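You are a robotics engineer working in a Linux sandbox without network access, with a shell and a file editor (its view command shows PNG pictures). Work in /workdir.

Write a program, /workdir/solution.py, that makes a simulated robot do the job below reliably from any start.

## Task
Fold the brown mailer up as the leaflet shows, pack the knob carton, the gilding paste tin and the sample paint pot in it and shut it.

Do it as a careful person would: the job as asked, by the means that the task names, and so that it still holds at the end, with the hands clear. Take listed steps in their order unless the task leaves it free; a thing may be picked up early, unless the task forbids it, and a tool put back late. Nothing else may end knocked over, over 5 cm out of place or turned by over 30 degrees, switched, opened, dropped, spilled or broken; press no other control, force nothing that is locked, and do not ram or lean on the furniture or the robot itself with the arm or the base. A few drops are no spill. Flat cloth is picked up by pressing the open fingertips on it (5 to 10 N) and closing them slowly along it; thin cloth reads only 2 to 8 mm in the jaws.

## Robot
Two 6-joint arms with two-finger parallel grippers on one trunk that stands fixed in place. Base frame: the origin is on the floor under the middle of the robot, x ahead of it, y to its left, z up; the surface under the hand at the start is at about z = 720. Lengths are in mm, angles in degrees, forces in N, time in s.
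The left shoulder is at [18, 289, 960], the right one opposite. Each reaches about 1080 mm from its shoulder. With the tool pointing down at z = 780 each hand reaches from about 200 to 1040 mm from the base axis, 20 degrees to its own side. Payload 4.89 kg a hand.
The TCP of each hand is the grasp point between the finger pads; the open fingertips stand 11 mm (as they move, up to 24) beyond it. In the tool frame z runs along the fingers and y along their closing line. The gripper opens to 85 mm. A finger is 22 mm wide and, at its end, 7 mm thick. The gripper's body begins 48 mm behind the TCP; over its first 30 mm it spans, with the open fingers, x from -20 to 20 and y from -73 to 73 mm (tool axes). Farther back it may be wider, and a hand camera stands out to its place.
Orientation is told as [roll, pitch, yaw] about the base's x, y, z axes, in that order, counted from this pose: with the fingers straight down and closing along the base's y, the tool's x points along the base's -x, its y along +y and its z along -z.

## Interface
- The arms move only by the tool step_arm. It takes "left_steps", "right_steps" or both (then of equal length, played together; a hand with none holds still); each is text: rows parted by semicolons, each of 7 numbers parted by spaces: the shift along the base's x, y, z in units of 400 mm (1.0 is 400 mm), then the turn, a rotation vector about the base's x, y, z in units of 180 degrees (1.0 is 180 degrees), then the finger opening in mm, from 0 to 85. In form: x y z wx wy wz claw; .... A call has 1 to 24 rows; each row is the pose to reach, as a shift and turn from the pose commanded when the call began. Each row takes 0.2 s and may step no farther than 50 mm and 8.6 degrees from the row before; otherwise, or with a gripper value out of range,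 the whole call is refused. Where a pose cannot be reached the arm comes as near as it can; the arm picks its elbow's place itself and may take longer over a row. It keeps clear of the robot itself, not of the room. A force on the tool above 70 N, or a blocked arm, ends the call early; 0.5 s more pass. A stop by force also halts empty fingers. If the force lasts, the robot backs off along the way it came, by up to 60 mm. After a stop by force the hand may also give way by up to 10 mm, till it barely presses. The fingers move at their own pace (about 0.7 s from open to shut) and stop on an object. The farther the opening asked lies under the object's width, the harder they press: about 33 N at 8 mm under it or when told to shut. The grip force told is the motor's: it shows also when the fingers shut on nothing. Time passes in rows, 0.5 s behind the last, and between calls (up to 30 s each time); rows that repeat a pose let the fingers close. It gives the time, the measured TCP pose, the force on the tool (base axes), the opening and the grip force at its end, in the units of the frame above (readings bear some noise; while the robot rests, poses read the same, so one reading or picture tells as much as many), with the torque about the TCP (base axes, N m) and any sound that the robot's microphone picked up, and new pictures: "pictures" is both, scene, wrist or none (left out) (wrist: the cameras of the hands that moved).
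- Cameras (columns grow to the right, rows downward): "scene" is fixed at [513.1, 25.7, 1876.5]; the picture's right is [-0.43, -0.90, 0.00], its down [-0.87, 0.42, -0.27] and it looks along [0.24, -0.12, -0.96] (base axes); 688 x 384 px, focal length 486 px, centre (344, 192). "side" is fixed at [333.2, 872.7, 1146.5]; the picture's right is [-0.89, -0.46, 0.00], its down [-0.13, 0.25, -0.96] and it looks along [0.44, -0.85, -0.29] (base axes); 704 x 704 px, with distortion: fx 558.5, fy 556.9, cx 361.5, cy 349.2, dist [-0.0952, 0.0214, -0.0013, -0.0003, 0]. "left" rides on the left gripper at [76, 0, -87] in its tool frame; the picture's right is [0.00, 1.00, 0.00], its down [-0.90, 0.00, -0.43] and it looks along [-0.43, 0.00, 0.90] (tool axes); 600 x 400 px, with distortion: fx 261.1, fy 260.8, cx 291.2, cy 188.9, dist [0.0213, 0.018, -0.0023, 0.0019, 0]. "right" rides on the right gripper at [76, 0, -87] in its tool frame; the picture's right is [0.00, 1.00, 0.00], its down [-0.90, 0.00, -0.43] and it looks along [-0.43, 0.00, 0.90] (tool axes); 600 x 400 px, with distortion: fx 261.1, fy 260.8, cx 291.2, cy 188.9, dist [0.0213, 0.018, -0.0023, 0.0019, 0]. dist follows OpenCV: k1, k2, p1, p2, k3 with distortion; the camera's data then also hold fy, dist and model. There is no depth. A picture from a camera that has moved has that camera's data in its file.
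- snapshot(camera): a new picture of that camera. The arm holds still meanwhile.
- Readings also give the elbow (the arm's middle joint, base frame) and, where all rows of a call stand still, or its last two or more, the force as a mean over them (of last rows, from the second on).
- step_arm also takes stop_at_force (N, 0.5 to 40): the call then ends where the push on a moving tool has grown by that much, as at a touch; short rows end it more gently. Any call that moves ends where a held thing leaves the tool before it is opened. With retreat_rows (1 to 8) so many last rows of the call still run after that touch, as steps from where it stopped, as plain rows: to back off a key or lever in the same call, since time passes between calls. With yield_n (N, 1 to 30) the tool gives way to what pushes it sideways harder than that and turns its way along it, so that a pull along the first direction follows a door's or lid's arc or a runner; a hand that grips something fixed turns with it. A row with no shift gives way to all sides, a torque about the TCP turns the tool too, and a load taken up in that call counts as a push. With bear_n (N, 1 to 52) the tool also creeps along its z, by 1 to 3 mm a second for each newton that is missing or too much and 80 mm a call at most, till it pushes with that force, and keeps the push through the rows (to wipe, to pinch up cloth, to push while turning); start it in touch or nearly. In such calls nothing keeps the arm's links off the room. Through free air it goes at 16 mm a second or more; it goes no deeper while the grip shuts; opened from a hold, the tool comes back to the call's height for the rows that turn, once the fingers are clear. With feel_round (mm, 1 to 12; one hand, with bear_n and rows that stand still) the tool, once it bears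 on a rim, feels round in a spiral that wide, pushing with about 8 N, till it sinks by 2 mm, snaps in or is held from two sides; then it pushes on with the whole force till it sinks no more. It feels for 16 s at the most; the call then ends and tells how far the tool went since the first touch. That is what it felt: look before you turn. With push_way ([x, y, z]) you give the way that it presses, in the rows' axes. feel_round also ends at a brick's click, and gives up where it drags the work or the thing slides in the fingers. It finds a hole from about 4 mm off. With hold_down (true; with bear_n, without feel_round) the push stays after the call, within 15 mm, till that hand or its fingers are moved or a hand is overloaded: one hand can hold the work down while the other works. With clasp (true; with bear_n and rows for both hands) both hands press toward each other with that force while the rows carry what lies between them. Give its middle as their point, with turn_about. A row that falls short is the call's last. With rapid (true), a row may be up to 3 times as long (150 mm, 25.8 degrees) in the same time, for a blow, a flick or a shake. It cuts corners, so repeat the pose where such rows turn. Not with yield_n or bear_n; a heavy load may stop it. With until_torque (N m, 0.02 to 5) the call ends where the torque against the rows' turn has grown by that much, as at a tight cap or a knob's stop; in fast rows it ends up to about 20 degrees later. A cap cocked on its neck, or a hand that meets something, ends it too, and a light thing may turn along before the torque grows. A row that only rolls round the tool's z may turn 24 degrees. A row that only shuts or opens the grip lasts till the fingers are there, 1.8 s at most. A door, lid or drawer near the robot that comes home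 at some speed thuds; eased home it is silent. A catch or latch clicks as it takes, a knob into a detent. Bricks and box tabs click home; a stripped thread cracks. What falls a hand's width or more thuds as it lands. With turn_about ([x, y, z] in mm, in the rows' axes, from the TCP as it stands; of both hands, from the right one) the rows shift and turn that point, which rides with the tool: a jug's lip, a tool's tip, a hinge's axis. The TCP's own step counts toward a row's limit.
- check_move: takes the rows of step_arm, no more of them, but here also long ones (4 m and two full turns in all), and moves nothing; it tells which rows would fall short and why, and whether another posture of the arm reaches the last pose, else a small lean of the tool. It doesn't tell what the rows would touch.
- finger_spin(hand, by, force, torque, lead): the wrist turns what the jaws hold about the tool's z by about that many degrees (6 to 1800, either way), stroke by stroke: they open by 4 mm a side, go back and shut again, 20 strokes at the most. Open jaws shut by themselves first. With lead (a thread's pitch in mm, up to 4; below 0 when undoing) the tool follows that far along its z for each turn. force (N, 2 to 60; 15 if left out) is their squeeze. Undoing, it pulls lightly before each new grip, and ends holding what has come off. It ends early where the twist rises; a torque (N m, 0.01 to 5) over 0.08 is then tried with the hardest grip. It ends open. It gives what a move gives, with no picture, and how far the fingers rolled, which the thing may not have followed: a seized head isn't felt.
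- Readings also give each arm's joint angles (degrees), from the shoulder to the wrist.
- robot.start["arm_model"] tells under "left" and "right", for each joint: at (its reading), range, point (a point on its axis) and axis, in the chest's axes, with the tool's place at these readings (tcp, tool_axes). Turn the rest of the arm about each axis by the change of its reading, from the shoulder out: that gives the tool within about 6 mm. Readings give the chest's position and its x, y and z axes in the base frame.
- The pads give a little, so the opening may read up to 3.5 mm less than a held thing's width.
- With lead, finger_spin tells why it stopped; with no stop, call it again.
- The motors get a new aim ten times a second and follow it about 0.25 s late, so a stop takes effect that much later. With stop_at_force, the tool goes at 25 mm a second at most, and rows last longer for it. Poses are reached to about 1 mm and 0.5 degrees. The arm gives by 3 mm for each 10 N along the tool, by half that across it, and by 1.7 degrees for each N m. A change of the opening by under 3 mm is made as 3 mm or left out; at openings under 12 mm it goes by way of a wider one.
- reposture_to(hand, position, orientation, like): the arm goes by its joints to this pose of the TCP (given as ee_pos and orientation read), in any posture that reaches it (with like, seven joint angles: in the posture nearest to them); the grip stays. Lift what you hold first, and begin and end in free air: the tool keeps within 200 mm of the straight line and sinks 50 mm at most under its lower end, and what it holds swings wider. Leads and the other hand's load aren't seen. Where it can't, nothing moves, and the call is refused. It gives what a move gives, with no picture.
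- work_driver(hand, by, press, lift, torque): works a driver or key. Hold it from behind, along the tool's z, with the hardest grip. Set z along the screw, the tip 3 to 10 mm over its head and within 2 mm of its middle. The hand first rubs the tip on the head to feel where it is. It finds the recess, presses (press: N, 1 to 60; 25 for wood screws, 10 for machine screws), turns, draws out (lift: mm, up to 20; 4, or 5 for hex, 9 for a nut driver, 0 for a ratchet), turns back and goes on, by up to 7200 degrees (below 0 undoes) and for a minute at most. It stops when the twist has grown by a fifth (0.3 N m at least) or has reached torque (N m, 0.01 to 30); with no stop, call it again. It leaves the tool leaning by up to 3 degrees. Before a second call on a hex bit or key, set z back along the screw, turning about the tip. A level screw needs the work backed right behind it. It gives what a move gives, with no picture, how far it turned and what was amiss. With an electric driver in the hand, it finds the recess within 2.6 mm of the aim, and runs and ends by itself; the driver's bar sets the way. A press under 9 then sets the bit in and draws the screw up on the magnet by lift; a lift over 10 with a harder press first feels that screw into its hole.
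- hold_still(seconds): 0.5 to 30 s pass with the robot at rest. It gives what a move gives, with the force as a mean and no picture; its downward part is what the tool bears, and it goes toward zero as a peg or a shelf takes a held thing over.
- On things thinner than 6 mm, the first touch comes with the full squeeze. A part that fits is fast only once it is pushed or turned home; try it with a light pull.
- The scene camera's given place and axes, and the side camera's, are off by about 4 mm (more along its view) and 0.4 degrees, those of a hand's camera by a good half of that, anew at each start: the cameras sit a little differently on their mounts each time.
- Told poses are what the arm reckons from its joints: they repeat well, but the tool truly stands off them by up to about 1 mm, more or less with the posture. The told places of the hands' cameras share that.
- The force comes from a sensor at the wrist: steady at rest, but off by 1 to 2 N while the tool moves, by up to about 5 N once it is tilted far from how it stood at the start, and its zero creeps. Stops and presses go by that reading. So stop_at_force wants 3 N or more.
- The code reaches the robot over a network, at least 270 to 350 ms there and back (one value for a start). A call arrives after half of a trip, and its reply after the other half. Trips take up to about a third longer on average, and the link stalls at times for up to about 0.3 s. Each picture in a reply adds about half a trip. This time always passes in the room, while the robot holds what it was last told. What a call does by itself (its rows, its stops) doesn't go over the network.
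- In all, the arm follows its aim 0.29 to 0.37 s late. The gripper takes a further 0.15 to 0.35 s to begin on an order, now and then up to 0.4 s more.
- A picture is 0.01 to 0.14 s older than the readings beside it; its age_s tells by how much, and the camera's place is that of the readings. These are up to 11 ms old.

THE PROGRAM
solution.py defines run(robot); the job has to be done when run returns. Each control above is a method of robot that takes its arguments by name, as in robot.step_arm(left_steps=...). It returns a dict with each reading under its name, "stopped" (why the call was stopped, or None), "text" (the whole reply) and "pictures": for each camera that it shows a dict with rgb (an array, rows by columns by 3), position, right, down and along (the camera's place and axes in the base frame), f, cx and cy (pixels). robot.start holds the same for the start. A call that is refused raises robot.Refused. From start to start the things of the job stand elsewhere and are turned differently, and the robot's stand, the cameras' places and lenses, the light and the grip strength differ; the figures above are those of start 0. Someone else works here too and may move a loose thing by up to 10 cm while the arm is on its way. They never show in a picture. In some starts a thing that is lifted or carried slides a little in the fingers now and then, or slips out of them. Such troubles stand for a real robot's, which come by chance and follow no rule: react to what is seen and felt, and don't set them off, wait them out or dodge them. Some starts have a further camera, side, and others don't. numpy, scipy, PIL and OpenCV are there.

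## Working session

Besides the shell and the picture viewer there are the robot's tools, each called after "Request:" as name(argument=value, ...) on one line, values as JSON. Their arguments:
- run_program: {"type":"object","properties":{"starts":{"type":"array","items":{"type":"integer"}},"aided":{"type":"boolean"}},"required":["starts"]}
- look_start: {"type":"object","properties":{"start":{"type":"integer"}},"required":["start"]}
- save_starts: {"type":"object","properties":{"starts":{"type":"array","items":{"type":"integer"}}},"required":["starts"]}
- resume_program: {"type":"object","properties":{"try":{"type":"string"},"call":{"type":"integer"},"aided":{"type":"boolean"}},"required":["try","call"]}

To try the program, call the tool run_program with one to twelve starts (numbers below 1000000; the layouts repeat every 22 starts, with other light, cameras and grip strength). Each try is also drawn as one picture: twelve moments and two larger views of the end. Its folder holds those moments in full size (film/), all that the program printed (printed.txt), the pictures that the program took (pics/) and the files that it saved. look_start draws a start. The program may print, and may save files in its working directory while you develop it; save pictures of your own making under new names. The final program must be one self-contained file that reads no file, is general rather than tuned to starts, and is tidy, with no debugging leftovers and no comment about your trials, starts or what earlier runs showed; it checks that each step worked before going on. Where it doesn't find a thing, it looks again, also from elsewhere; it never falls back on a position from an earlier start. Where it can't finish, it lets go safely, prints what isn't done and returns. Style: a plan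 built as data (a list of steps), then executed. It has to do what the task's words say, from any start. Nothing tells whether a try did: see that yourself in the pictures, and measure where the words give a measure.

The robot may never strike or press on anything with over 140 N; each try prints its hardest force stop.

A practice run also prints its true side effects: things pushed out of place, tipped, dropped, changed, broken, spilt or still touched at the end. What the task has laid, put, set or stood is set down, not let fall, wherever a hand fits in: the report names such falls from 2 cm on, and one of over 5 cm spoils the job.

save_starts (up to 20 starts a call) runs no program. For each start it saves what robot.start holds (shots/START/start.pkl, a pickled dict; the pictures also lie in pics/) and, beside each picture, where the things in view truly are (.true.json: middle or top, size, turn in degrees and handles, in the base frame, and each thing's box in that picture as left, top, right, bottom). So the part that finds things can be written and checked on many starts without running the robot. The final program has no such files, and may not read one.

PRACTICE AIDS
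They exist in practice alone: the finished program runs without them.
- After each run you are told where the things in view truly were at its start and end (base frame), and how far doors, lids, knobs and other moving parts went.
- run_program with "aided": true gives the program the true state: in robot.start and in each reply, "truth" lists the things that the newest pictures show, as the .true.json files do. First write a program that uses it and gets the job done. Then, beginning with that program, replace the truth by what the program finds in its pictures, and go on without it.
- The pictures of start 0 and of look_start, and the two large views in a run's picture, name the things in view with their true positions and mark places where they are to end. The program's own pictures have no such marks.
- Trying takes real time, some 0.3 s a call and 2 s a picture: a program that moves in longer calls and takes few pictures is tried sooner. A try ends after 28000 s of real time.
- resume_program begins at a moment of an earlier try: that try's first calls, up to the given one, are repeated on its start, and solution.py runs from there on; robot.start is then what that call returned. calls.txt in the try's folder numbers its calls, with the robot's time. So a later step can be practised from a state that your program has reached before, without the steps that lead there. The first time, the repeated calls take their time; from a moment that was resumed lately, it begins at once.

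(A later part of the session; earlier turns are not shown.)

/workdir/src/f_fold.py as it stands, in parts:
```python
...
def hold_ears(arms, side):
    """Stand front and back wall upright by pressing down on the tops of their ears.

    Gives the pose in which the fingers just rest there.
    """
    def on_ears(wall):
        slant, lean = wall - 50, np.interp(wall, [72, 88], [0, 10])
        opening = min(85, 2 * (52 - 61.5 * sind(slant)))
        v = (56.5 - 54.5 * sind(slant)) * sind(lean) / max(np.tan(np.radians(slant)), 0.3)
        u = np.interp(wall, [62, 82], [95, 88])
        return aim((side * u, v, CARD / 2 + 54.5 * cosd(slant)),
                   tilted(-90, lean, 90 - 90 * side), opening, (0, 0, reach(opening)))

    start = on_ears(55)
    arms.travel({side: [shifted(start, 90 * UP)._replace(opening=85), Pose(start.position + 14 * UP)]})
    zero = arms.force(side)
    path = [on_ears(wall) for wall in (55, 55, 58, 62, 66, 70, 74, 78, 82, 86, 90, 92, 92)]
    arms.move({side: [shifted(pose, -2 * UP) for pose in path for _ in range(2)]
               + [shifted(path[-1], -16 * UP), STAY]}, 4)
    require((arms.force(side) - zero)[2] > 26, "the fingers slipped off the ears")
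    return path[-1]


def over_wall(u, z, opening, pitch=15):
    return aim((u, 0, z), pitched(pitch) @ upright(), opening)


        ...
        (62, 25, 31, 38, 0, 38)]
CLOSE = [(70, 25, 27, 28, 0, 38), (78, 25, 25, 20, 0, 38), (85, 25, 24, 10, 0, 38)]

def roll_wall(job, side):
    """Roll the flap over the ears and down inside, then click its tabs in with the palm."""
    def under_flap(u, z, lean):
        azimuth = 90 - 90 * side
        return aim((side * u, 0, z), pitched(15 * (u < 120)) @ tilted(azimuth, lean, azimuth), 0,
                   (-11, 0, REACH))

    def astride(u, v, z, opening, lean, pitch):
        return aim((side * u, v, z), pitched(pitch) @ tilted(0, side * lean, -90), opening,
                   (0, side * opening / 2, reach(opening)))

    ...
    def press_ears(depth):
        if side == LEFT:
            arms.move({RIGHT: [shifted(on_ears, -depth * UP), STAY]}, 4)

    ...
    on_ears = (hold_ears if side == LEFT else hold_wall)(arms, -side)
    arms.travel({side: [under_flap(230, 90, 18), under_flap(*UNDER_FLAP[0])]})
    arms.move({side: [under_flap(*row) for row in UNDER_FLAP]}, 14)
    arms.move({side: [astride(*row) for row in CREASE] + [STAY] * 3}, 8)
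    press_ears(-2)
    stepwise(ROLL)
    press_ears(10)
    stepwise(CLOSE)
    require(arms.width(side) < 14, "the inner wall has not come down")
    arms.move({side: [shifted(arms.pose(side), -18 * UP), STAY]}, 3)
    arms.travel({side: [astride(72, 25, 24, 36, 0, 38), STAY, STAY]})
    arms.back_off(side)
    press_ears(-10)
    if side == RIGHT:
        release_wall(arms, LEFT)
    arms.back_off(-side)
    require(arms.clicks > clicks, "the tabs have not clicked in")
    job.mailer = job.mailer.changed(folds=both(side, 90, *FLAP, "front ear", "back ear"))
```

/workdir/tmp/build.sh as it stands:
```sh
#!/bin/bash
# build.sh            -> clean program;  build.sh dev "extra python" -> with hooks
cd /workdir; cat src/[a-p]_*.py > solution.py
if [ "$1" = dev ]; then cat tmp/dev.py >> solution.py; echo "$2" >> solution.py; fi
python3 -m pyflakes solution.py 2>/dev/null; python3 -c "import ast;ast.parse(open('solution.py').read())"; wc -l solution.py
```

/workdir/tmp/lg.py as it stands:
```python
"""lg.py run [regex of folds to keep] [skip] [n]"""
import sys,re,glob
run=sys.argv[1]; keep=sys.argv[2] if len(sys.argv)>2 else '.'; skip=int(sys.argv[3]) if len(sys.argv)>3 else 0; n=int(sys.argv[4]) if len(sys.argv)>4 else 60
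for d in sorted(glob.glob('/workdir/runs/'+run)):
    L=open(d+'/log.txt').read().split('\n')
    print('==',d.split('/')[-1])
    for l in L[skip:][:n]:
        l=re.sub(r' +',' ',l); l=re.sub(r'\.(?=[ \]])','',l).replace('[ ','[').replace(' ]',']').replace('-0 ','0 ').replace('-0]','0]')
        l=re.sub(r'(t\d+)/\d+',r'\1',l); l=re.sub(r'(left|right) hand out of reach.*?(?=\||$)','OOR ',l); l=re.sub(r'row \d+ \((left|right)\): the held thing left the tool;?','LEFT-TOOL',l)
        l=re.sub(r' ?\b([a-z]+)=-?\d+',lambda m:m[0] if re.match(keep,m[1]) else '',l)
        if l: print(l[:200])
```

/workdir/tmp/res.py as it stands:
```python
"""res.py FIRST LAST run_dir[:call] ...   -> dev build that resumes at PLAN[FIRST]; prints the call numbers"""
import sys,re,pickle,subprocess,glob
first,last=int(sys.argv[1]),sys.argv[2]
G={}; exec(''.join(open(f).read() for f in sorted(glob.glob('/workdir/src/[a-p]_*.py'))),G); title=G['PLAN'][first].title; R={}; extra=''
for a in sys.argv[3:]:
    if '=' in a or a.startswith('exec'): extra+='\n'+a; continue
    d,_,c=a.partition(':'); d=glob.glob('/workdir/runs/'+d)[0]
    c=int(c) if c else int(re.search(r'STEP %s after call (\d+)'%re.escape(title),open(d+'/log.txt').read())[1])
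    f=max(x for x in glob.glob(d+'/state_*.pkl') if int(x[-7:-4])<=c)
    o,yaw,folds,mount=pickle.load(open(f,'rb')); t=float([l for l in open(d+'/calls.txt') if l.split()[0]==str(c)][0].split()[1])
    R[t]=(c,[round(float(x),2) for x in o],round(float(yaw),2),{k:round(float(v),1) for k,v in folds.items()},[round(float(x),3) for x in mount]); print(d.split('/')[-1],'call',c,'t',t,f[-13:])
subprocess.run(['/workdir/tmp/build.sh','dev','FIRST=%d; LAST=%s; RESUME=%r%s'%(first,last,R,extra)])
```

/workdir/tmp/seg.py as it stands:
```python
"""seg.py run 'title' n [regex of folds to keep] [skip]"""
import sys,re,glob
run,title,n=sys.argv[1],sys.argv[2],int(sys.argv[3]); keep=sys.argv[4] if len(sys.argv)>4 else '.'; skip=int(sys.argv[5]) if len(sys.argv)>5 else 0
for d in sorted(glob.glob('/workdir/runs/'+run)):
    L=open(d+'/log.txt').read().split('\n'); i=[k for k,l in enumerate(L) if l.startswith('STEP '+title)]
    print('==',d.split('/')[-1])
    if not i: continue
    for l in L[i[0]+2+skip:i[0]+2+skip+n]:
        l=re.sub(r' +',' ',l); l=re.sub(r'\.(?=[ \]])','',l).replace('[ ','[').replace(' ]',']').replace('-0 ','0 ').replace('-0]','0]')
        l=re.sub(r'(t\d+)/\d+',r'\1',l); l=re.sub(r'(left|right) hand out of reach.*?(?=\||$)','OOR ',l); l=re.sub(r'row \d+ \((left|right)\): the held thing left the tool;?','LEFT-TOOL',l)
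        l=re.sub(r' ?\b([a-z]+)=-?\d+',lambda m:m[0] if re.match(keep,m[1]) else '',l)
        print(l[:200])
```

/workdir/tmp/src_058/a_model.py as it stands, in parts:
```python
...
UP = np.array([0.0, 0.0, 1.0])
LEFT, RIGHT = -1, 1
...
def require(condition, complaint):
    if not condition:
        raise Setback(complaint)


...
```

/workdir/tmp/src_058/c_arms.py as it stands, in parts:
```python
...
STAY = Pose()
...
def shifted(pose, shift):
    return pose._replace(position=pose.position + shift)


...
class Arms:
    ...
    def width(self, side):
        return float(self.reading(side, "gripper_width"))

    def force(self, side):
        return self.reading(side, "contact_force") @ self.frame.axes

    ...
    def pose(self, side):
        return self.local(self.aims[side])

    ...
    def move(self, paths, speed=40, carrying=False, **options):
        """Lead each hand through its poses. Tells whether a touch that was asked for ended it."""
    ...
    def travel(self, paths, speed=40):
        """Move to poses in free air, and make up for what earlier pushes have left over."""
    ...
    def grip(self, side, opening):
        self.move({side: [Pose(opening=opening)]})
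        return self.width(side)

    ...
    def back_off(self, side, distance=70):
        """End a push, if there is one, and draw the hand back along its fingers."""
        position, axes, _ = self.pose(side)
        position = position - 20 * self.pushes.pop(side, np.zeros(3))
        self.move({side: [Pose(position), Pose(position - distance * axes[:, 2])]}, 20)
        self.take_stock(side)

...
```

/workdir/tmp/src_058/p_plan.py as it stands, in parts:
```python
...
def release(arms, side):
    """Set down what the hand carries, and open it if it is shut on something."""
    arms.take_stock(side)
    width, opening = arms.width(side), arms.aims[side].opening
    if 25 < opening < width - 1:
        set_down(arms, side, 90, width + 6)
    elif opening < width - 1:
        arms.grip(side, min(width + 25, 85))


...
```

```bash
cd /workdir; python3 tmp/seg.py '061_start11[2357]' 'roll the left' 15 'l[oiw]|fw|bw' | sed -E 's/ \| \[[^]]*\] [-0-9.]+/ |/; s/ R[FB]:[0-9]+//g'; python3 tmp/seg.py '061_start114' 'roll the left' 4 'r[fb]e|fw|bw'
```

```text
== 061_start112
134 t351 r [94.4 -0.3 80.7] F[0 0 0] w85.2/0 | fw=65 bw=58 liw=15
135 t358 r [88.1 0.9 66.7] F[2 0 7] w25.2/0 | fw=92 bw=91 liw=15
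136 t362 r [87.5 1.1 60.7] F[3 -2 30] w25.6/6 | fw=92 bw=92 liw=15
137 t366 l [-220 -0.4 34.9] F[0 -1 0] w0.0/24 | fw=92 bw=92 low=44 liw=15
138 t369 l [-117.6 -4 67.1] F[-4 -1 1] w0.0/20 | low=88 liw=15 LF:91 LB:90
139 t375 l [-73.1 -3.7 90.6] F[-2 -2 6] w0.0/20 | low=90 lwt=63 liw=28 lw=-2 LF:92 LB:91
140 t377 l [-82.6 11.9 87.1] F[2 -2 4] w49.9/0 | low=81 lwt=68 liw=32 LB:91 LF:92
141 t380 r [88.2 0.4 70.2] F[0 0 5] w22.3/0 LEFT-TOOL | low=80 lwt=68 liw=32 LB:80 LF:80
142 t381 r [88 0.3 67.6] F[1 0 7] w23.2/0 | low=81 lwt=68 liw=32 LB:84 LF:83
143 t386 l [-80.6 11.2 49.4] F[2 0 4] w38.4/1 | low=89 lwt=89 liw=56 LB:84 LF:82
144 t387 r [87.8 0.9 61.7] F[1 -1 20] w24.4/3 | low=88 lwt=91 liw=54 LB:89 LF:88
145 t391 l [-89.9 10.1 46.1] F[1 0 7] w10.3/5 | low=90 lwt=70 liw=109 LB:89 LF:88
146 t393 l [-89.9 9.7 32.1] F[2 -1 4] w10.8/4 LEFT-TOOL | low=90 lwt=70 liw=109 LB:89 LF:88
147 t395 l [-89.8 9.9 31.7] F[0 -4 20] w10.8/3 | low=90 lwt=70 liw=109 LB:88 LF:87
148 t396 l [-90 11.7 41.3] F[1 -1 2] w36.4/0 | low=90 lwt=70 liw=109 LB:88 LF:88
== 061_start113
139 t361 r [95.2 -0.3 81.3] F[0 0 0] w85.2/0 | fw=66 bw=61 liw=18
140 t367 r [87.5 0.6 67.1] F[1 0 5] w24.8/0 | fw=90 bw=92 liw=18
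141 t371 r [87.3 1.6 61] F[0 0 27] w25.2/3 | fw=92 bw=92 liw=18
142 t376 l [-220.2 -0.6 34.4] F[-1 1 0] w0.0/24 | fw=92 bw=92 low=44 liw=18
143 t380 l [-117.9 -3.9 67.7] F[-3 1 0] w0.0/20 | low=88 liw=18 LF:90 LB:91
144 t385 l [-72.9 -3.6 90.3] F[-2 -1 4] w0.0/20 | low=90 lwt=63 liw=29 lw=-3 LF:92 LB:91
145 t388 l [-83.4 12.3 87.2] F[1 1 2] w50.0/0 | low=90 lwt=58 liw=34 lw=-3 LB:92 LF:91
146 t390 r [88.1 1.1 69.7] F[1 0 3] w22.8/0 LEFT-TOOL | low=90 lwt=57 liw=36 LB:82 LF:79
147 t392 r [87.9 -0.1 69.2] F[1 0 6] w22.8/0 | low=90 lwt=57 liw=36 LB:82 LF:81
148 t396 l [-81.2 10.8 49.7] F[2 1 3] w38.5/0 | low=90 lwt=83 liw=63 LB:84 LF:82
149 t398 r [87.8 0.2 62.5] F[2 -2 19] w24.5/3 | low=88 lwt=84 liw=62 LB:90 LF:87
150 t402 l [-88.9 10 46.8] F[6 1 6] w13.5/12 | low=90 lwt=71 liw=103 LB:90 LF:87
151 t404 l [-90.1 9.7 31.4] F[1 -3 14] w9.5/4 heard: click, click | low=90 lwt=81 liw=99 LB:90 LF:87
152 t406 l [-90.4 10.3 42.6] F[1 0 0] w36.0/0 | low=90 lwt=80 liw=99 LB:89 LF:88
153 t408 l [-90.3 -32.7 97] F[1 0 0] w36.0/0 | low=90 lwt=80 liw=99 LF:88 LB:89
== 061_start115
130 t352 r [95.2 -0.3 80.5] F[0 0 1] w84.8/0 | fw=65 bw=59 liw=11
131 t358 r [87.8 1 67.4] F[1 0 7] w23.7/0 | fw=90 bw=92 liw=11
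132 t362 r [86.9 1.4 61.1] F[1 -2 28] w23.7/3 | fw=92 bw=92 liw=11
133 t366 l [-220.4 -0.3 34.9] F[-1 1 0] w0.0/36 | fw=92 bw=92 low=47 liw=11
134 t369 l [-118.5 -4.3 67.4] F[-6 1 0] w0.0/35 | low=88 liw=11 LF:91 LB:90
135 t375 l [-73.5 -4.6 89.6] F[-3 -2 3] w0.0/35 | low=91 lwt=62 liw=28 lw=-3 LF:91 LB:91
136 t378 l [-82.4 11.5 86.9] F[0 -2 2] w50.6/1 | low=90 lwt=58 liw=32 lw=-3 LB:91 LF:91
137 t380 r [87.8 0 69.5] F[1 0 7] w22.7/0 | low=90 lwt=59 liw=32 LB:82 LF:81
138 t385 l [-80.8 10.9 49] F[0 -1 2] w38.7/0 | low=90 lwt=73 liw=72 LB:82 LF:82
139 t387 r [87.8 1.1 62] F[0 -1 16] w24.0/2 | low=87 lwt=73 liw=72 LB:89 LF:89
140 t390 l [-90 9.9 44.4] F[0 -1 4] w12.5/7 | low=90 lwt=70 liw=106 LB:89 LF:89
141 t393 l [-89.9 9.3 31.2] F[-1 -1 16] w11.2/4 | low=90 lwt=70 liw=108 LB:89 LF:89
142 t394 l [-89.6 10.9 41.9] F[0 -1 -1] w35.8/1 | low=88 lwt=65 liw=96 LB:89 LF:89
143 t396 l [-90.4 -33 97.1] F[-1 0 0] w35.8/0 | low=58 lwt=44 liw=64 LF:89
144 t399 r [88.4 -0.1 75.2] F[0 -1 1] w21.1/0 | low=58 lwt=44 liw=64 LF:75 LB:74
== 061_start117
140 t351 r [94.2 -0.1 81.2] F[0 0 0] w84.8/0 | fw=65 bw=57 liw=19
141 t358 r [88.3 2.2 69.4] F[0 0 6] w29.6/0 | fw=92 bw=88 liw=19
142 t361 r [87.4 1.7 61] F[0 -2 28] w24.8/4 | fw=92 bw=92 liw=19
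143 t365 l [-220.1 -1.1 34.1] F[0 -1 0] w0.0/27 | fw=92 bw=92 low=44 liw=19
144 t369 l [-118.2 -2.9 67.1] F[-3 -1 -1] w0.0/24 | low=89 liw=19 LF:91 LB:92
145 t374 l [-73.4 -2.8 90] F[-1 -2 4] w0.0/24 | low=90 lwt=60 liw=32 lw=-3 LF:92 LB:91
146 t377 l [-82.7 13.4 86.8] F[2 0 1] w50.8/0 | low=88 lwt=56 liw=38 lw=-3 LB:91 LF:92
147 t380 r [87.8 1.6 72.6] F[0 -1 5] w22.0/0 LEFT-TOOL | low=88 lwt=55 liw=38 LB:79 LF:78
148 t381 r [87.4 0 68.3] F[0 0 7] w23.2/0 | low=88 lwt=55 liw=38 LB:85 LF:82
149 t385 l [-80.6 12.4 49.4] F[3 0 2] w38.0/1 | low=90 lwt=80 liw=65 LB:85 LF:82
150 t388 r [87.5 0.8 62.2] F[2 -2 23] w25.6/4 | low=87 lwt=80 liw=64 LB:89 LF:87
151 t391 l [-90.8 10.9 46.1] F[-1 1 8] w9.6/9 | low=90 lwt=74 liw=106 LB:89 LF:87
152 t393 l [-90.9 10.9 31.1] F[-4 -1 16] w9.6/9 heard: click, click | low=90 lwt=80 liw=100 LB:89 LF:87
153 t395 l [-89.7 11.8 42.2] F[1 0 0] w36.0/0 | low=90 lwt=80 liw=99 LB:89 LF:87
154 t397 l [-90.4 -31.3 97.3] F[2 1 0] w36.0/0 | low=90 lwt=80 liw=99 LF:87 LB:89
== 061_start114
138 t359 r [95 1 81] F[0 0 0] w85.1/0 | [-0.2 0] 0.2 fw=65 bw=58 rfe=84 rbe=84 RF:64 RB:57
139 t365 r [88 1.7 69.8] F[1 0 6] w32.0/0 | [-0.2 0] 0.2 fw=91 bw=86 rfe=93 rbe=93 RB:86 RF:89
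140 t369 r [86.8 0.8 60.4] F[2 0 25] w25.9/4 | [-0.2 0] 0.2 fw=92 bw=92 rfe=92 rbe=93 RB:92 RF:91
## setback: the fingers slipped off the ears
```

```bash
cd /workdir; python3 tmp/seg.py '061_start11[37]' 'roll the right' 13 'r[oiw]' 4 | sed -E 's/ L[FB]:[0-9]+//g' | cut -c1-150; grep -A1 -E "LOOK" runs/061_start117/log.txt | tail -5 | cut -c1-220; ls runs/061_start117/pics | tail -4;  ls runs/058_start116/pics | grep png | tail -8 | tr '\n' ' '
```

```text
== 061_start113
165 t437 r [117.9 -3.7 66.7] F[1 0 0] w0.0/20 | [0.4 0.3] -0.2 row=88 riw=14 RF:88 RB:90
166 t443 r [72.8 -3.6 89.1] F[2 -1 2] w0.0/22 | [0.4 0.6] -0.2 row=90 rwt=67 riw=24 RF:88 RB:89
167 t446 r [84 12.8 86.4] F[1 -1 0] w49.5/0 | [0.4 0.6] -0.2 row=79 rwt=69 riw=32 RB:89 RF:88
168 t451 r [80.9 11.8 48.7] F[1 -1 1] w38.0/1 | [0.4 0.6] -0.2 row=89 rwt=98 riw=46 RB:89 RF:88
169 t453 r [87.6 10.5 45.7] F[-8 -1 6] w17.5/21 | [0.4 0.6] -0.2 row=89 rwt=80 riw=89 RB:89 RF:88
## setback: the inner wall has not come down
170 t456 l [-89.5 -5.9 35.2] F[1 0 0] w34.5/0 heard: click, click | [-0.3 1.3] -0.2 row=90 rwt=81 riw=100 RB:90 RF:88
171 t458 l [-90.3 -24.7 122.8] F[1 0 0] w34.5/0 | [-0.3 1.3] -0.2 row=90 rwt=81 riw=100 RB:90 RF:89
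172 t461 r [90.1 -32.3 97.7] F[2 0 -2] w9.5/4 | [-0.1 -42] 0.1 row=90 rwt=81 riw=100 RB:65 RF:64
173 t462 l [-114.2 -27 168.1] F[14 1 1] w50.8/6 r [89.7 -33.5 159.9] F[-12 -1 -3] w12.0/7 row 5 (left): F passed its limit at 85 N (th | [0.2 -43.7] 0
 LOOK look c173 [541 1.7] -88.9 share 0.95 row=45 rwt=7 riw=7
 TRUE err [0.2 -0.3] 0.18
## check failed: a hand was stopped: stopped in row 5 (left hand): the force on the tool passed its limit at 85 N (the readings are from after the sto
== 061_start117
166 t426 r [117.7 -4.3 66.6] F[1 0 0] w0.0/24 | [0.4 0.4] 0.5 row=89 riw=19 RF:87 RB:90
167 t432 r [72.9 -4.7 88.4] F[0 -2 3] w0.0/28 | [0.4 0.7] 0.2 row=90 rwt=67 riw=29 RF:88 RB:89
168 t435 r [82.1 11.3 85.9] F[0 -1 1] w50.4/0 | [0.4 0.7] 0.2 row=75 rwt=68 riw=37 RB:89 RF:88
169 t439 r [80.4 10.3 47.9] F[-1 0 1] w37.6/0 | [0.4 0.7] 0.2 row=89 rwt=98 riw=46 RB:89 RF:88
170 t442 r [89.1 9.7 45.7] F[-2 -4 10] w14.4/15 | [0.7 1.1] 0.2 row=89 rwt=72 riw=101 RB:89 RF:88
## setback: the inner wall has not come down
171 t444 l [-90.2 -6.6 34.9] F[1 0 0] w34.0/0 | [0.7 1.4] 0.5 row=90 rwt=71 riw=104 RB:90 RF:87
172 t446 r [89.5 9.8 45.5] F[0 -1 0] w38.4/0 | [0 1.4] 0.5 row=90 rwt=70 riw=107 RB:90 RF:87
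173 t448 l [-89.4 -25 122.3] F[1 0 -1] w34.4/0 | [0 1.4] 0.5 row=90 rwt=70 riw=107 RB:90 RF:87
174 t450 r [89.6 -32.8 96.7] F[0 -1 0] w38.4/0 | [0 1.4] 0.5 row=90 rwt=70 riw=107 RF:87 RB:90
175 t453 l [-260.7 -40.3 170.3] F[1 -1 0] w0.0/26 r [259.7 -40.4 170.2] F[0 0 1] w0.0/28 | [0 1.4] 0.5 row=90 rwt=70 riw=107 RF:87 RB:90
176 t456 r [1.2 -20 250.9] F[0 0 0] w0.0/28 | [-0.1 1.2] 0.4 rwt=70
177 snapshot right
   LOOK look c269 [549.2  -5.7] -90.1 share 0.97 fw=89 bw=88 lfe=89 lbe=90 low=90 lwt=80 liw=90 lw=103 rfe=89 rbe=90 row=90 rwt=82 riw=90 rw=101
   TRUE err [ 0.7 -1.1] -0.2 fw=89 bw=90 t=48 lfe=90 low=90 lwt=80 liw=99 lw=104 rwt=85 rw=102
--
   LOOK look c291 [557.7 -11.2] -91.2 share 0.96 fw=88 bw=88 lfe=89 lbe=90 low=90 lwt=79 liw=90 lw=104 rfe=89 rbe=90 row=90 rwt=81 riw=90 rw=103
   TRUE err [ 1.1 -0.7] 0.17 fw=90 bw=90 t=52 lfe=90 low=90 lwt=80 liw=99 lw=104 rwt=84 rw=103
316_right.json
316_right.png
340_right.json
340_right.png
253_right.png 266_right.png 290_right.png 314_right.png 330_right.png 339_right.png 349_right.png 358_right.png 
```

```bash
cd /workdir; cat > tmp/x1.py <<'E'
def AFTER(job):
    arms=job.arms; side=LEFT
    arms.aims[RIGHT]=arms.aims[RIGHT]._replace(opening=22); arms.aims[LEFT]=arms.aims[LEFT]._replace(opening=10)
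    arms.grip(side,0)
    arms.move({RIGHT:[shifted(arms.pose(RIGHT),10*UP),STAY]},4)
    p=arms.pose(side)
    for d in (4,8,12,16,20):
        arms.move({side:[shifted(p,-d*UP),STAY,STAY]},4)
        if arms.force(side)[2]>52 or arms.clicks: break
    arms.grip(side,40)
    arms.travel({side: [over_wall(side * 90, 85, 40, 25), over_wall(side * 90, 75, 0, 12), STAY, STAY, over_wall(side * 90, 70, 0, 12)]})
    for z in (63,60,57,54,51,48):
        arms.move({side: [over_wall(side * 90, z, 0, 12), STAY]}, 4)
E
python3 tmp/res.py 8 8 061_start112:145 "exec('''$(cat tmp/x1.py)''')"; python3 - <<'E'
import cv2,numpy as np
cv2.imwrite('tmp/m.png',np.hstack([cv2.imread('/workdir/runs/061_start117/pics/340_right.png'),cv2.imread('/workdir/runs/058_start116/pics/339_right.png')]))
E
```

```text
1385 solution.py
061_start112 call 145 t 391.0 state_133.pkl
```

Request:
resume_program(try="061_start112", call=145, aided=true)

```text
start 112: the program ran to its end; ended at 418 s after 16 calls; force stops 0; side effects: order box right front ear is still touched; order box left roll is still touched; picture: runs/062_start112/film.png
truly, at the start (base frame, mm): brown mailer middle [743.0, -99.0, 721.0], turned -105.0 degrees; knob carton middle [623.0, -421.0, 743.0], turned -82.0 degrees; brown mailer inside top [747.0, -100.0, 723.0], turned -105.0 degrees; gilding paste tin middle [707.0, -410.0, 739.0], turned -82.0 degrees; sample paint pot middle [791.0, -399.0, 745.0], turned -82.0 degrees; brown mailer front wall middle [660.0, -77.0, 722.0], turned to 0.0 degrees (shut 90.0, open 0.0); brown mailer left front ear middle [691.0, 33.0, 722.0], turned to -0.0 degrees (shut 90.0, open 0.0); order board middle [707.0, -410.0, 724.0], turned -82.0 degrees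; brown mailer right front ear middle [632.0, -189.0, 722.0], turned to 0.0 degrees (shut 90.0, open 0.0); brown mailer right inner wall middle [695.0, -280.0, 722.0], turned to -0.0 degrees (shut 90.0, open 0.0); brown mailer right wall top middle [703.0, -249.0, 722.0], turned to -0.0 degrees (shut 90.0, open 0.0); brown mailer left outer wall middle [774.0, 19.0, 721.0], turned to -0.0 degrees (shut 90.0, open 0.0); brown mailer right outer wall middle [711.0, -218.0, 721.0], turned to 0.0 degrees (shut 90.0, open 0.0); brown mailer left wall top middle [783.0, 50.0, 721.0], turned to 0.0 degrees (shut 90.0, open 0.0); brown mailer left inner wall middle [791.0, 81.0, 721.0], turned to 0.0 degrees (shut 90.0, open 0.0); brown mailer back wall middle [826.0, -121.0, 722.0], turned to 0.2 degrees (shut 90.0, open 0.0)
truly, at the end (base frame, mm): brown mailer middle [525.0, 6.0, 721.0], turned -89.0 degrees; knob carton middle [623.0, -421.0, 743.0], turned -82.0 degrees; brown mailer inside top [529.0, 6.0, 723.0], turned -89.0 degrees; gilding paste tin middle [707.0, -410.0, 739.0], turned -82.0 degrees; sample paint pot middle [791.0, -399.0, 745.0], turned -82.0 degrees; brown mailer left wall top middle [523.0, 96.0, 779.0], turned to 94.0 degrees (shut 90.0, open 0.0); brown mailer right back ear middle [561.0, -86.0, 750.0], turned to 83.0 degrees (shut 90.0, open 0.0); brown mailer right front ear middle [494.0, -86.0, 750.0], turned to 85.9 degrees (shut 90.0, open 0.0); brown mailer left outer wall middle [523.0, 99.0, 751.0], turned to 90.4 degrees (shut 90.0, open 0.0); brown mailer left inner wall middle [523.0, 93.0, 750.0], turned to 86.5 degrees (shut 90.0, open 0.0); brown mailer right wall top middle [529.0, -131.0, 765.0], turned to 0.2 degrees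 (shut 90.0, open 0.0); brown mailer right outer wall middle [528.0, -108.0, 742.0], turned to 44.4 degrees (shut 90.0, open 0.0); brown mailer left front ear middle [490.0, 95.0, 750.0], turned to 90.0 degrees (shut 90.0, open 0.0); brown mailer right inner wall middle [529.0, -146.0, 792.0], turned to 19.0 degrees (shut 90.0, open 0.0); brown mailer left back ear middle [556.0, 97.0, 750.0], turned to 90.0 degrees (shut 90.0, open 0.0); brown mailer left lid wing middle [587.0, 111.0, 835.0], turned to -1.5 degrees (shut 90.0, open 0.0)
truly, parts that move: brown mailer front wall turns from 90 (shut) to 0 (open) degrees: 0 at the start, 0 to 131.6 on the way, 92.4 at the end; brown mailer left front ear turns from 90 (shut) to 0 (open) degrees: -0 at the start, -0 to 164.7 on the way, 90 at the end; brown mailer right front ear turns from 90 (shut) to 0 (open) degrees: 0 at the start, 0 to 163.5 on the way, 85.9 at the end; brown mailer right inner wall turns from 90 (shut) to 0 (open) degrees: -0 at the start, -0 to 49.7 on the way, 19 at the end; brown mailer right wall top turns from 90 (shut) to 0 (open) degrees: -0 at the start, -1.3 to 6.8 on the way, 0.2 at the end; brown mailer left outer wall turns from 90 (shut) to 0 (open) degrees: -0 at the start, -0.1 to 93.5 on the way, 90.4 at the end; brown mailer right outer wall turns from 90 (shut) to 0 (open) degrees: 0 at the start, 0 to 92.6 on the way, 44.4 at the end; brown mailer left wall top turns from 90 (shut) to 0 (open) degrees: 0 at the start, -0.6 to 94 on the way, 94 at the end
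The mailer is folded, packed and shut.
sim 418 real 876 calls 161
```

```bash
cd /workdir; python3 tmp/lg.py '062*' 'l[oiw]' | sed -E 's/ R[FB]:[0-9]+//g'
```

```text
== 062_start112
## The mailer is folded, packed and shut.
146 t393 l [-90.3 9.9 45.3] F[1 0 7] w9.2/23 | [-0.5 1] 0.2 low=90 lwt=70 liw=110 LB:89 LF:88
147 t395 r [88.9 0.2 66.4] F[0 -1 4] w23.2/0 LEFT-TOOL | [-0.5 1] 0.2 low=90 lwt=70 liw=110 LB:86 LF:84
148 t396 r [87.5 1.1 71] F[1 0 2] w20.8/0 | [-0.8 0.6] -0.1 low=90 lwt=70 liw=110 LB:82 LF:82
149 t398 l [-90.5 10.1 45.1] F[-1 -1 11] w9.2/23 | [-0.8 1] 0.2 low=90 lwt=70 liw=110 LB:82 LF:82
150 t400 l [-90.5 10 44.9] F[-2 -2 20] w9.2/24 | [-0.8 1] 0.2 low=90 lwt=71 liw=109 LB:82 LF:82
151 t401 l [-90.3 9.8 44.2] F[-2 -3 28] w9.6/24 | [-0.8 1] 0.2 low=90 lwt=75 liw=105 LB:82 LF:82
152 t403 l [-90.3 10 41] F[-3 -2 29] w9.6/24 | [-0.8 1] 0.2 low=90 lwt=79 liw=102 LB:82 LF:82
153 t404 l [-90.4 10.3 37.2] F[-3 -3 29] w9.6/24 heard: click, click | [-0.8 1] 0.2 low=90 lwt=81 liw=99 LB:84 LF:85
154 t406 l [-90.5 10.4 37.2] F[1 0 2] w40.4/0 | [-0.8 1] 0.2 low=90 lwt=81 liw=98 LB:84 LF:86
155 t409 l [-90.4 -4.7 92.7] F[0 0 1] w0.0/21 | [-0.8 1] 0.2 low=90 lwt=81 liw=98 LF:87 LB:86
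156 t411 l [-90.2 -4.7 87.5] F[0 -1 6] w0.0/20 | [-0.8 1] 0.2 low=90 lwt=81 liw=98 LF:87 LB:86
157 t412 l [-90 -4.7 87.3] F[0 -3 14] w0.0/20 | [-0.8 1] 0.2 low=90 lwt=81 liw=98 LF:87 LB:86
158 t413 l [-89.2 -4.7 86.8] F[0 -3 20] w0.0/20 | [-0.8 1] 0.2 low=90 lwt=84 liw=96 LF:87 LB:87
159 t415 l [-89.1 -4.7 86.5] F[0 -5 24] w0.0/20 | [-0.8 1] 0.2 low=90 lwt=88 liw=93 LF:87 LB:87
160 t416 l [-89.1 -4.4 86.3] F[-1 -6 32] w0.0/20 | [-0.8 1] 0.2 low=90 lwt=93 liw=88 LF:87 LB:87
161 t418 l [-89.1 -4.4 86.2] F[1 -9 39] w0.0/20 | [-0.8 0.6] -0.1 low=90 lwt=94 liw=86 LF:87 LB:87
```

View /workdir/tmp/m.png

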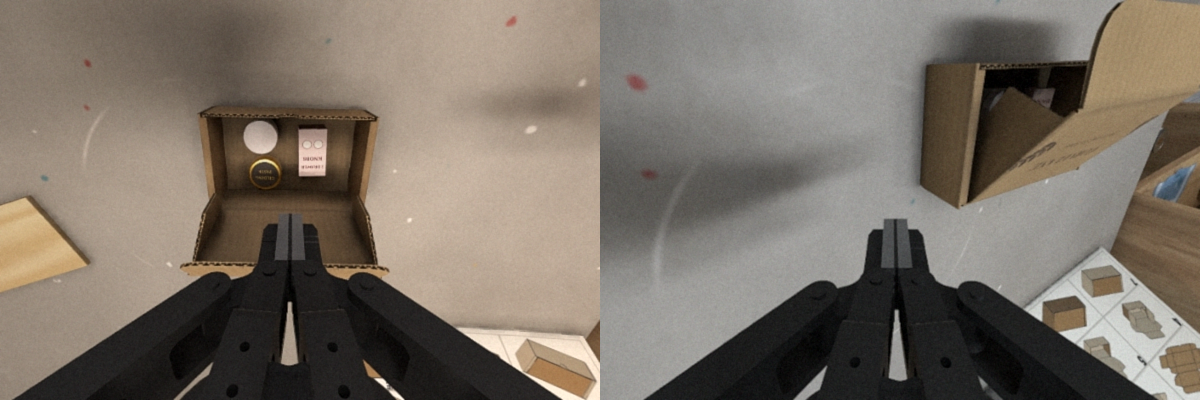

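```bash
cd /workdir; python3 - <<'E'
p='src/f_fold.py'; s=open(p).read()
s=s.replace("CLOSE = [(70, 25, 27, 28, 0, 38), (78, 25, 25, 20, 0, 38), (85, 25, 24, 10, 0, 38)]","CLOSE = [(70, 25, 28, 28, 0, 38), (78, 25, 29, 20, 0, 38), (85, 25, 30, 10, 0, 38)]")
s=s.replace('''    require(arms.width(side) < 14, "the inner wall has not come down")
    arms.move({side: [shifted(arms.pose(side), -18 * UP), STAY]}, 3)
    arms.travel({side: [astride(72, 25, 24, 36, 0, 38), STAY, STAY]})
    arms.back_off(side)
''','''    require(5 < arms.grip(side, 0) < 16, "the inner wall has not come down")
    press_ears(5)
    for depth in (18, 5, 4):
        if arms.clicks == clicks:
            arms.move({side: [shifted(arms.pose(side), -depth * UP), STAY]}, 3)
    arms.grip(side, 40)
    arms.travel({side: [over_wall(side * 90, 85, 40, 25), over_wall(side * 90, 75, 0, 12),
                        STAY, STAY, over_wall(side * 90, 70, 0, 12)]})
    arms.move({side: [over_wall(side * 90, 50, 0, 12), STAY]}, 4)
    arms.back_off(side, 50)
''')
s=s.replace('''"""Roll the flap over the ears and down inside, then click its tabs in with the palm."""''','''"""Roll the flap over the ears, pinch it, and stroke it down until its tabs click in."""''')
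s=s.replace("[2] > 26, \"the fingers slipped","[2] > 20, \"the fingers slipped")
open(p,'w').write(s)
p='src/p_plan.py'; s=open(p).read()
s=s.replace("    elif opening < width - 1:\n","    elif 2 < width < 25 or opening < width - 1:\n")
open(p,'w').write(s)
E
python3 tmp/seg.py '058_start111' "shut the lid" 10 'l$|t$|fw'; python3 tmp/seg.py '055*' "shut the lid" 8 'l$|t$|fw'; python3 tmp/seg.py '05[58]_start[15]*1' "fold the lid" 4 'l$|t$|fw' 12; grep -B1 -A1 "LOOK" runs/058_start111/log.txt | tail -7 | cut -c1-200
```

```text
== 058_start111
256 t698 l [-163.5 130 116.9] F[0 1 1] w0.0/27 r [-5.1 69.9 265.5] F[1 0 0] w44.7/0 | [1.2 0.6] 0.1 t=51
257 t701 l [-14.7 89.7 42] F[0 0 1] w0.0/27 r [-5.2 69.8 265.5] F[1 0 0] w44.7/0 | [1.2 0.6] 0.1 t=51
258 t704 l [-14.8 81.4 41.9] F[0 1 1] w0.0/28 r [-5.4 45.5 190.4] F[1 -1 5] w35.9/1 | [1.2 0.6] 0.1 l=4 t=92
259 t710 r [-4.9 -39 113.1] F[1 -3 2] w35.7/2 | [1.5 1.8] 0.1 fw=89 l=59 t=110
260 t712 r [-5.4 -40.7 96.6] F[0 -4 2] w36.3/2 | [1.2 2.6] 0.2 fw=89 l=68 t=114
261 t716 r [-5.8 -42 84.5] F[1 0 1] w0.0/26 | [-0.2 -6.5] 1.0 fw=89 l=89 t=91
262 t718 r [-5.8 -41.7 80.9] F[4 -4 19] w0.0/26 | [-0.2 -6.5] 1.0 fw=89 l=92 t=88
263 t720 r [-5.2 -41.9 142] F[1 0 0] w0.0/29 | [-0.1 -6.4] 0.8 fw=89 l=92 t=88
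264 t722 l [-15.1 122.2 97.2] F[0 0 0] w0.0/28 | [-0.2 -6.5] 1.0 fw=89 l=92 t=88
265 t727 l [-260.3 16.2 166.2] F[-1 0 0] w0.0/27 r [259.8 -40.3 170.4] F[1 0 0] w0.0/29 | [-0.2 -6.5] 0.7
== 055_start5
244 t639 l [-162.6 129.5 116.6] F[-2 -2 -1] w0.0/28 r [-5 69 265.6] F[0 -1 0] w44.8/0 | [-0.1 1.3] -0.4 t=51
245 t641 l [-14.8 89 42.1] F[-2 -2 -1] w0.0/28 r [-5.3 69 265.6] F[0 0 -1] w44.8/0 | [-0.1 1.3] -0.4 t=51
246 t644 l [-14.2 81.7 41] F[-2 -2 0] w0.0/28 r [-5.2 44.5 190.7] F[0 -1 4] w35.9/1 | [-0.3 0.4] -0.8 l=4 t=90
247 t650 r [-5.6 -40 114.4] F[3 -5 0] w35.5/0 | [-0.2 1.4] -0.8 fw=89 l=57 t=109
248 t652 r [-5.8 -41.2 97.6] F[3 -7 0] w36.3/3 | [-0.3 1.7] -0.7 fw=89 l=66 t=115
249 t657 r [-5.3 -42.7 84.7] F[-1 0 1] w0.0/26 | [-0.6 -7.3] 0.3 fw=89 l=88 t=91
250 t658 r [-5.4 -42.4 79.6] F[2 -3 16] w0.0/26 | [-0.6 -7.3] 0.3 fw=89 l=92 t=88
251 t660 r [-5.1 -42.7 120.7] F[1 -1 -2] w0.0/27 LEFT-TOOL | [-0.5 -7.2] 0.1 fw=89 l=92 t=88
== 058_start101
== 058_start111
247 t668 r [139.7 54.5 127.9] F[0 0 -2] w50.4/0 | [1.3 2.2] 1.3
248 t672 r [-4.4 77.2 228.8] F[1 0 -1] w0.0/28 | [1.4 2.7] 1.2 fw=89
249 t675 r [-4.4 22.9 186.5] F[1 1 5] w0.0/28 | [1.3 5.6] 1.1 l=3 t=101
250 t678 r [201.3 32.9 263.4] F[1 0 0] w0.0/28 | [1.9 4.5] 2.1 fw=89 t=51
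255 t693/1188 r [261.1 -40.4 170.4] F[ 1. -0.  0.] w0.0/29  | [1.3 0.5] 0.0 lfe=90 low=90 lwt=92 liw=88 lw=104 rfe=90 rbe=90 row=90 rwt=93 riw=87 rw=102
   LOOK look c255 [552.8   6.7] -91.0 share 0.97 fw=89 bw=88 t=45 lfe=88 lbe=90 low=91 lwt=80 liw=90 lw=104 rfe=88 rbe=90 row=89 rwt=82 riw=90 rw=100
   TRUE err [-1.3 -0.6] -0.2 fw=89 bw=90 t=51 lfe=90 low=90 lwt=92 liw=88 lw=104 rwt=93 rw=102
--
269 t735/1242 r [260.  -39.7 170.5] F[ 0.  0. -1.] w0.0/29  | [-1.7 -0.2] -0.1 lfe=90 lbe=90 low=90 lwt=92 liw=88 lw=103 rfe=90 row=90 rwt=93 riw=87 rw=102
   LOOK look c269 [546.6   5.3] -90.2 share 0.96 fw=91 bw=90 l=88 t=86 lfe=88 lbe=90 low=96 lwt=81 liw=90 lw=103 rfe=84 rbe=90 row=90 rwt=82 riw=90 rw=100
   TRUE err [1.7 0.2] 0.11 l=92 lfe=90 low=90 lwt=92 liw=88 rfe=90 rbe=90 row=90 rwt=93 riw=87 rw=102
```

```bash
cd /workdir && ls src tmp | head -100 && wc -l src/*.py
```

```text
src:
a_model.py
b_vision.py
c_arms.py
d_job.py
e_place.py
f_fold.py
g_pack.py
h_shut.py
p_plan.py

tmp:
after_goods.py
base.py
build.sh
c1.py
cl.py
dev.py
dry.py
dry2.py
dry3.py
f101.py
g1.py
g2.py
g3.py
g4.py
geo.py
kin.py
lg.py
m.png
mont.py
o.png
opt.py
ov.py
ov0.png
ov1.png
ov2.png
ov2.py
ov3.png
ov3.py
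p1.py
p2.py
p3.py
p4.py
p5.py
p6.py
p7.py
p8.py
p8a.py
p9.py
panel.py
prim.py
res.py
seg.py
seg.sh
smoke.py
src_058
t1.py
uf.py
v1.py
v2.py
v2b.py
v3.py
x1.py
  155 src/a_model.py
  232 src/b_vision.py
  185 src/c_arms.py
   62 src/d_job.py
  128 src/e_place.py
  256 src/f_fold.py
   90 src/g_pack.py
   96 src/h_shut.py
   89 src/p_plan.py
 1293 total
```

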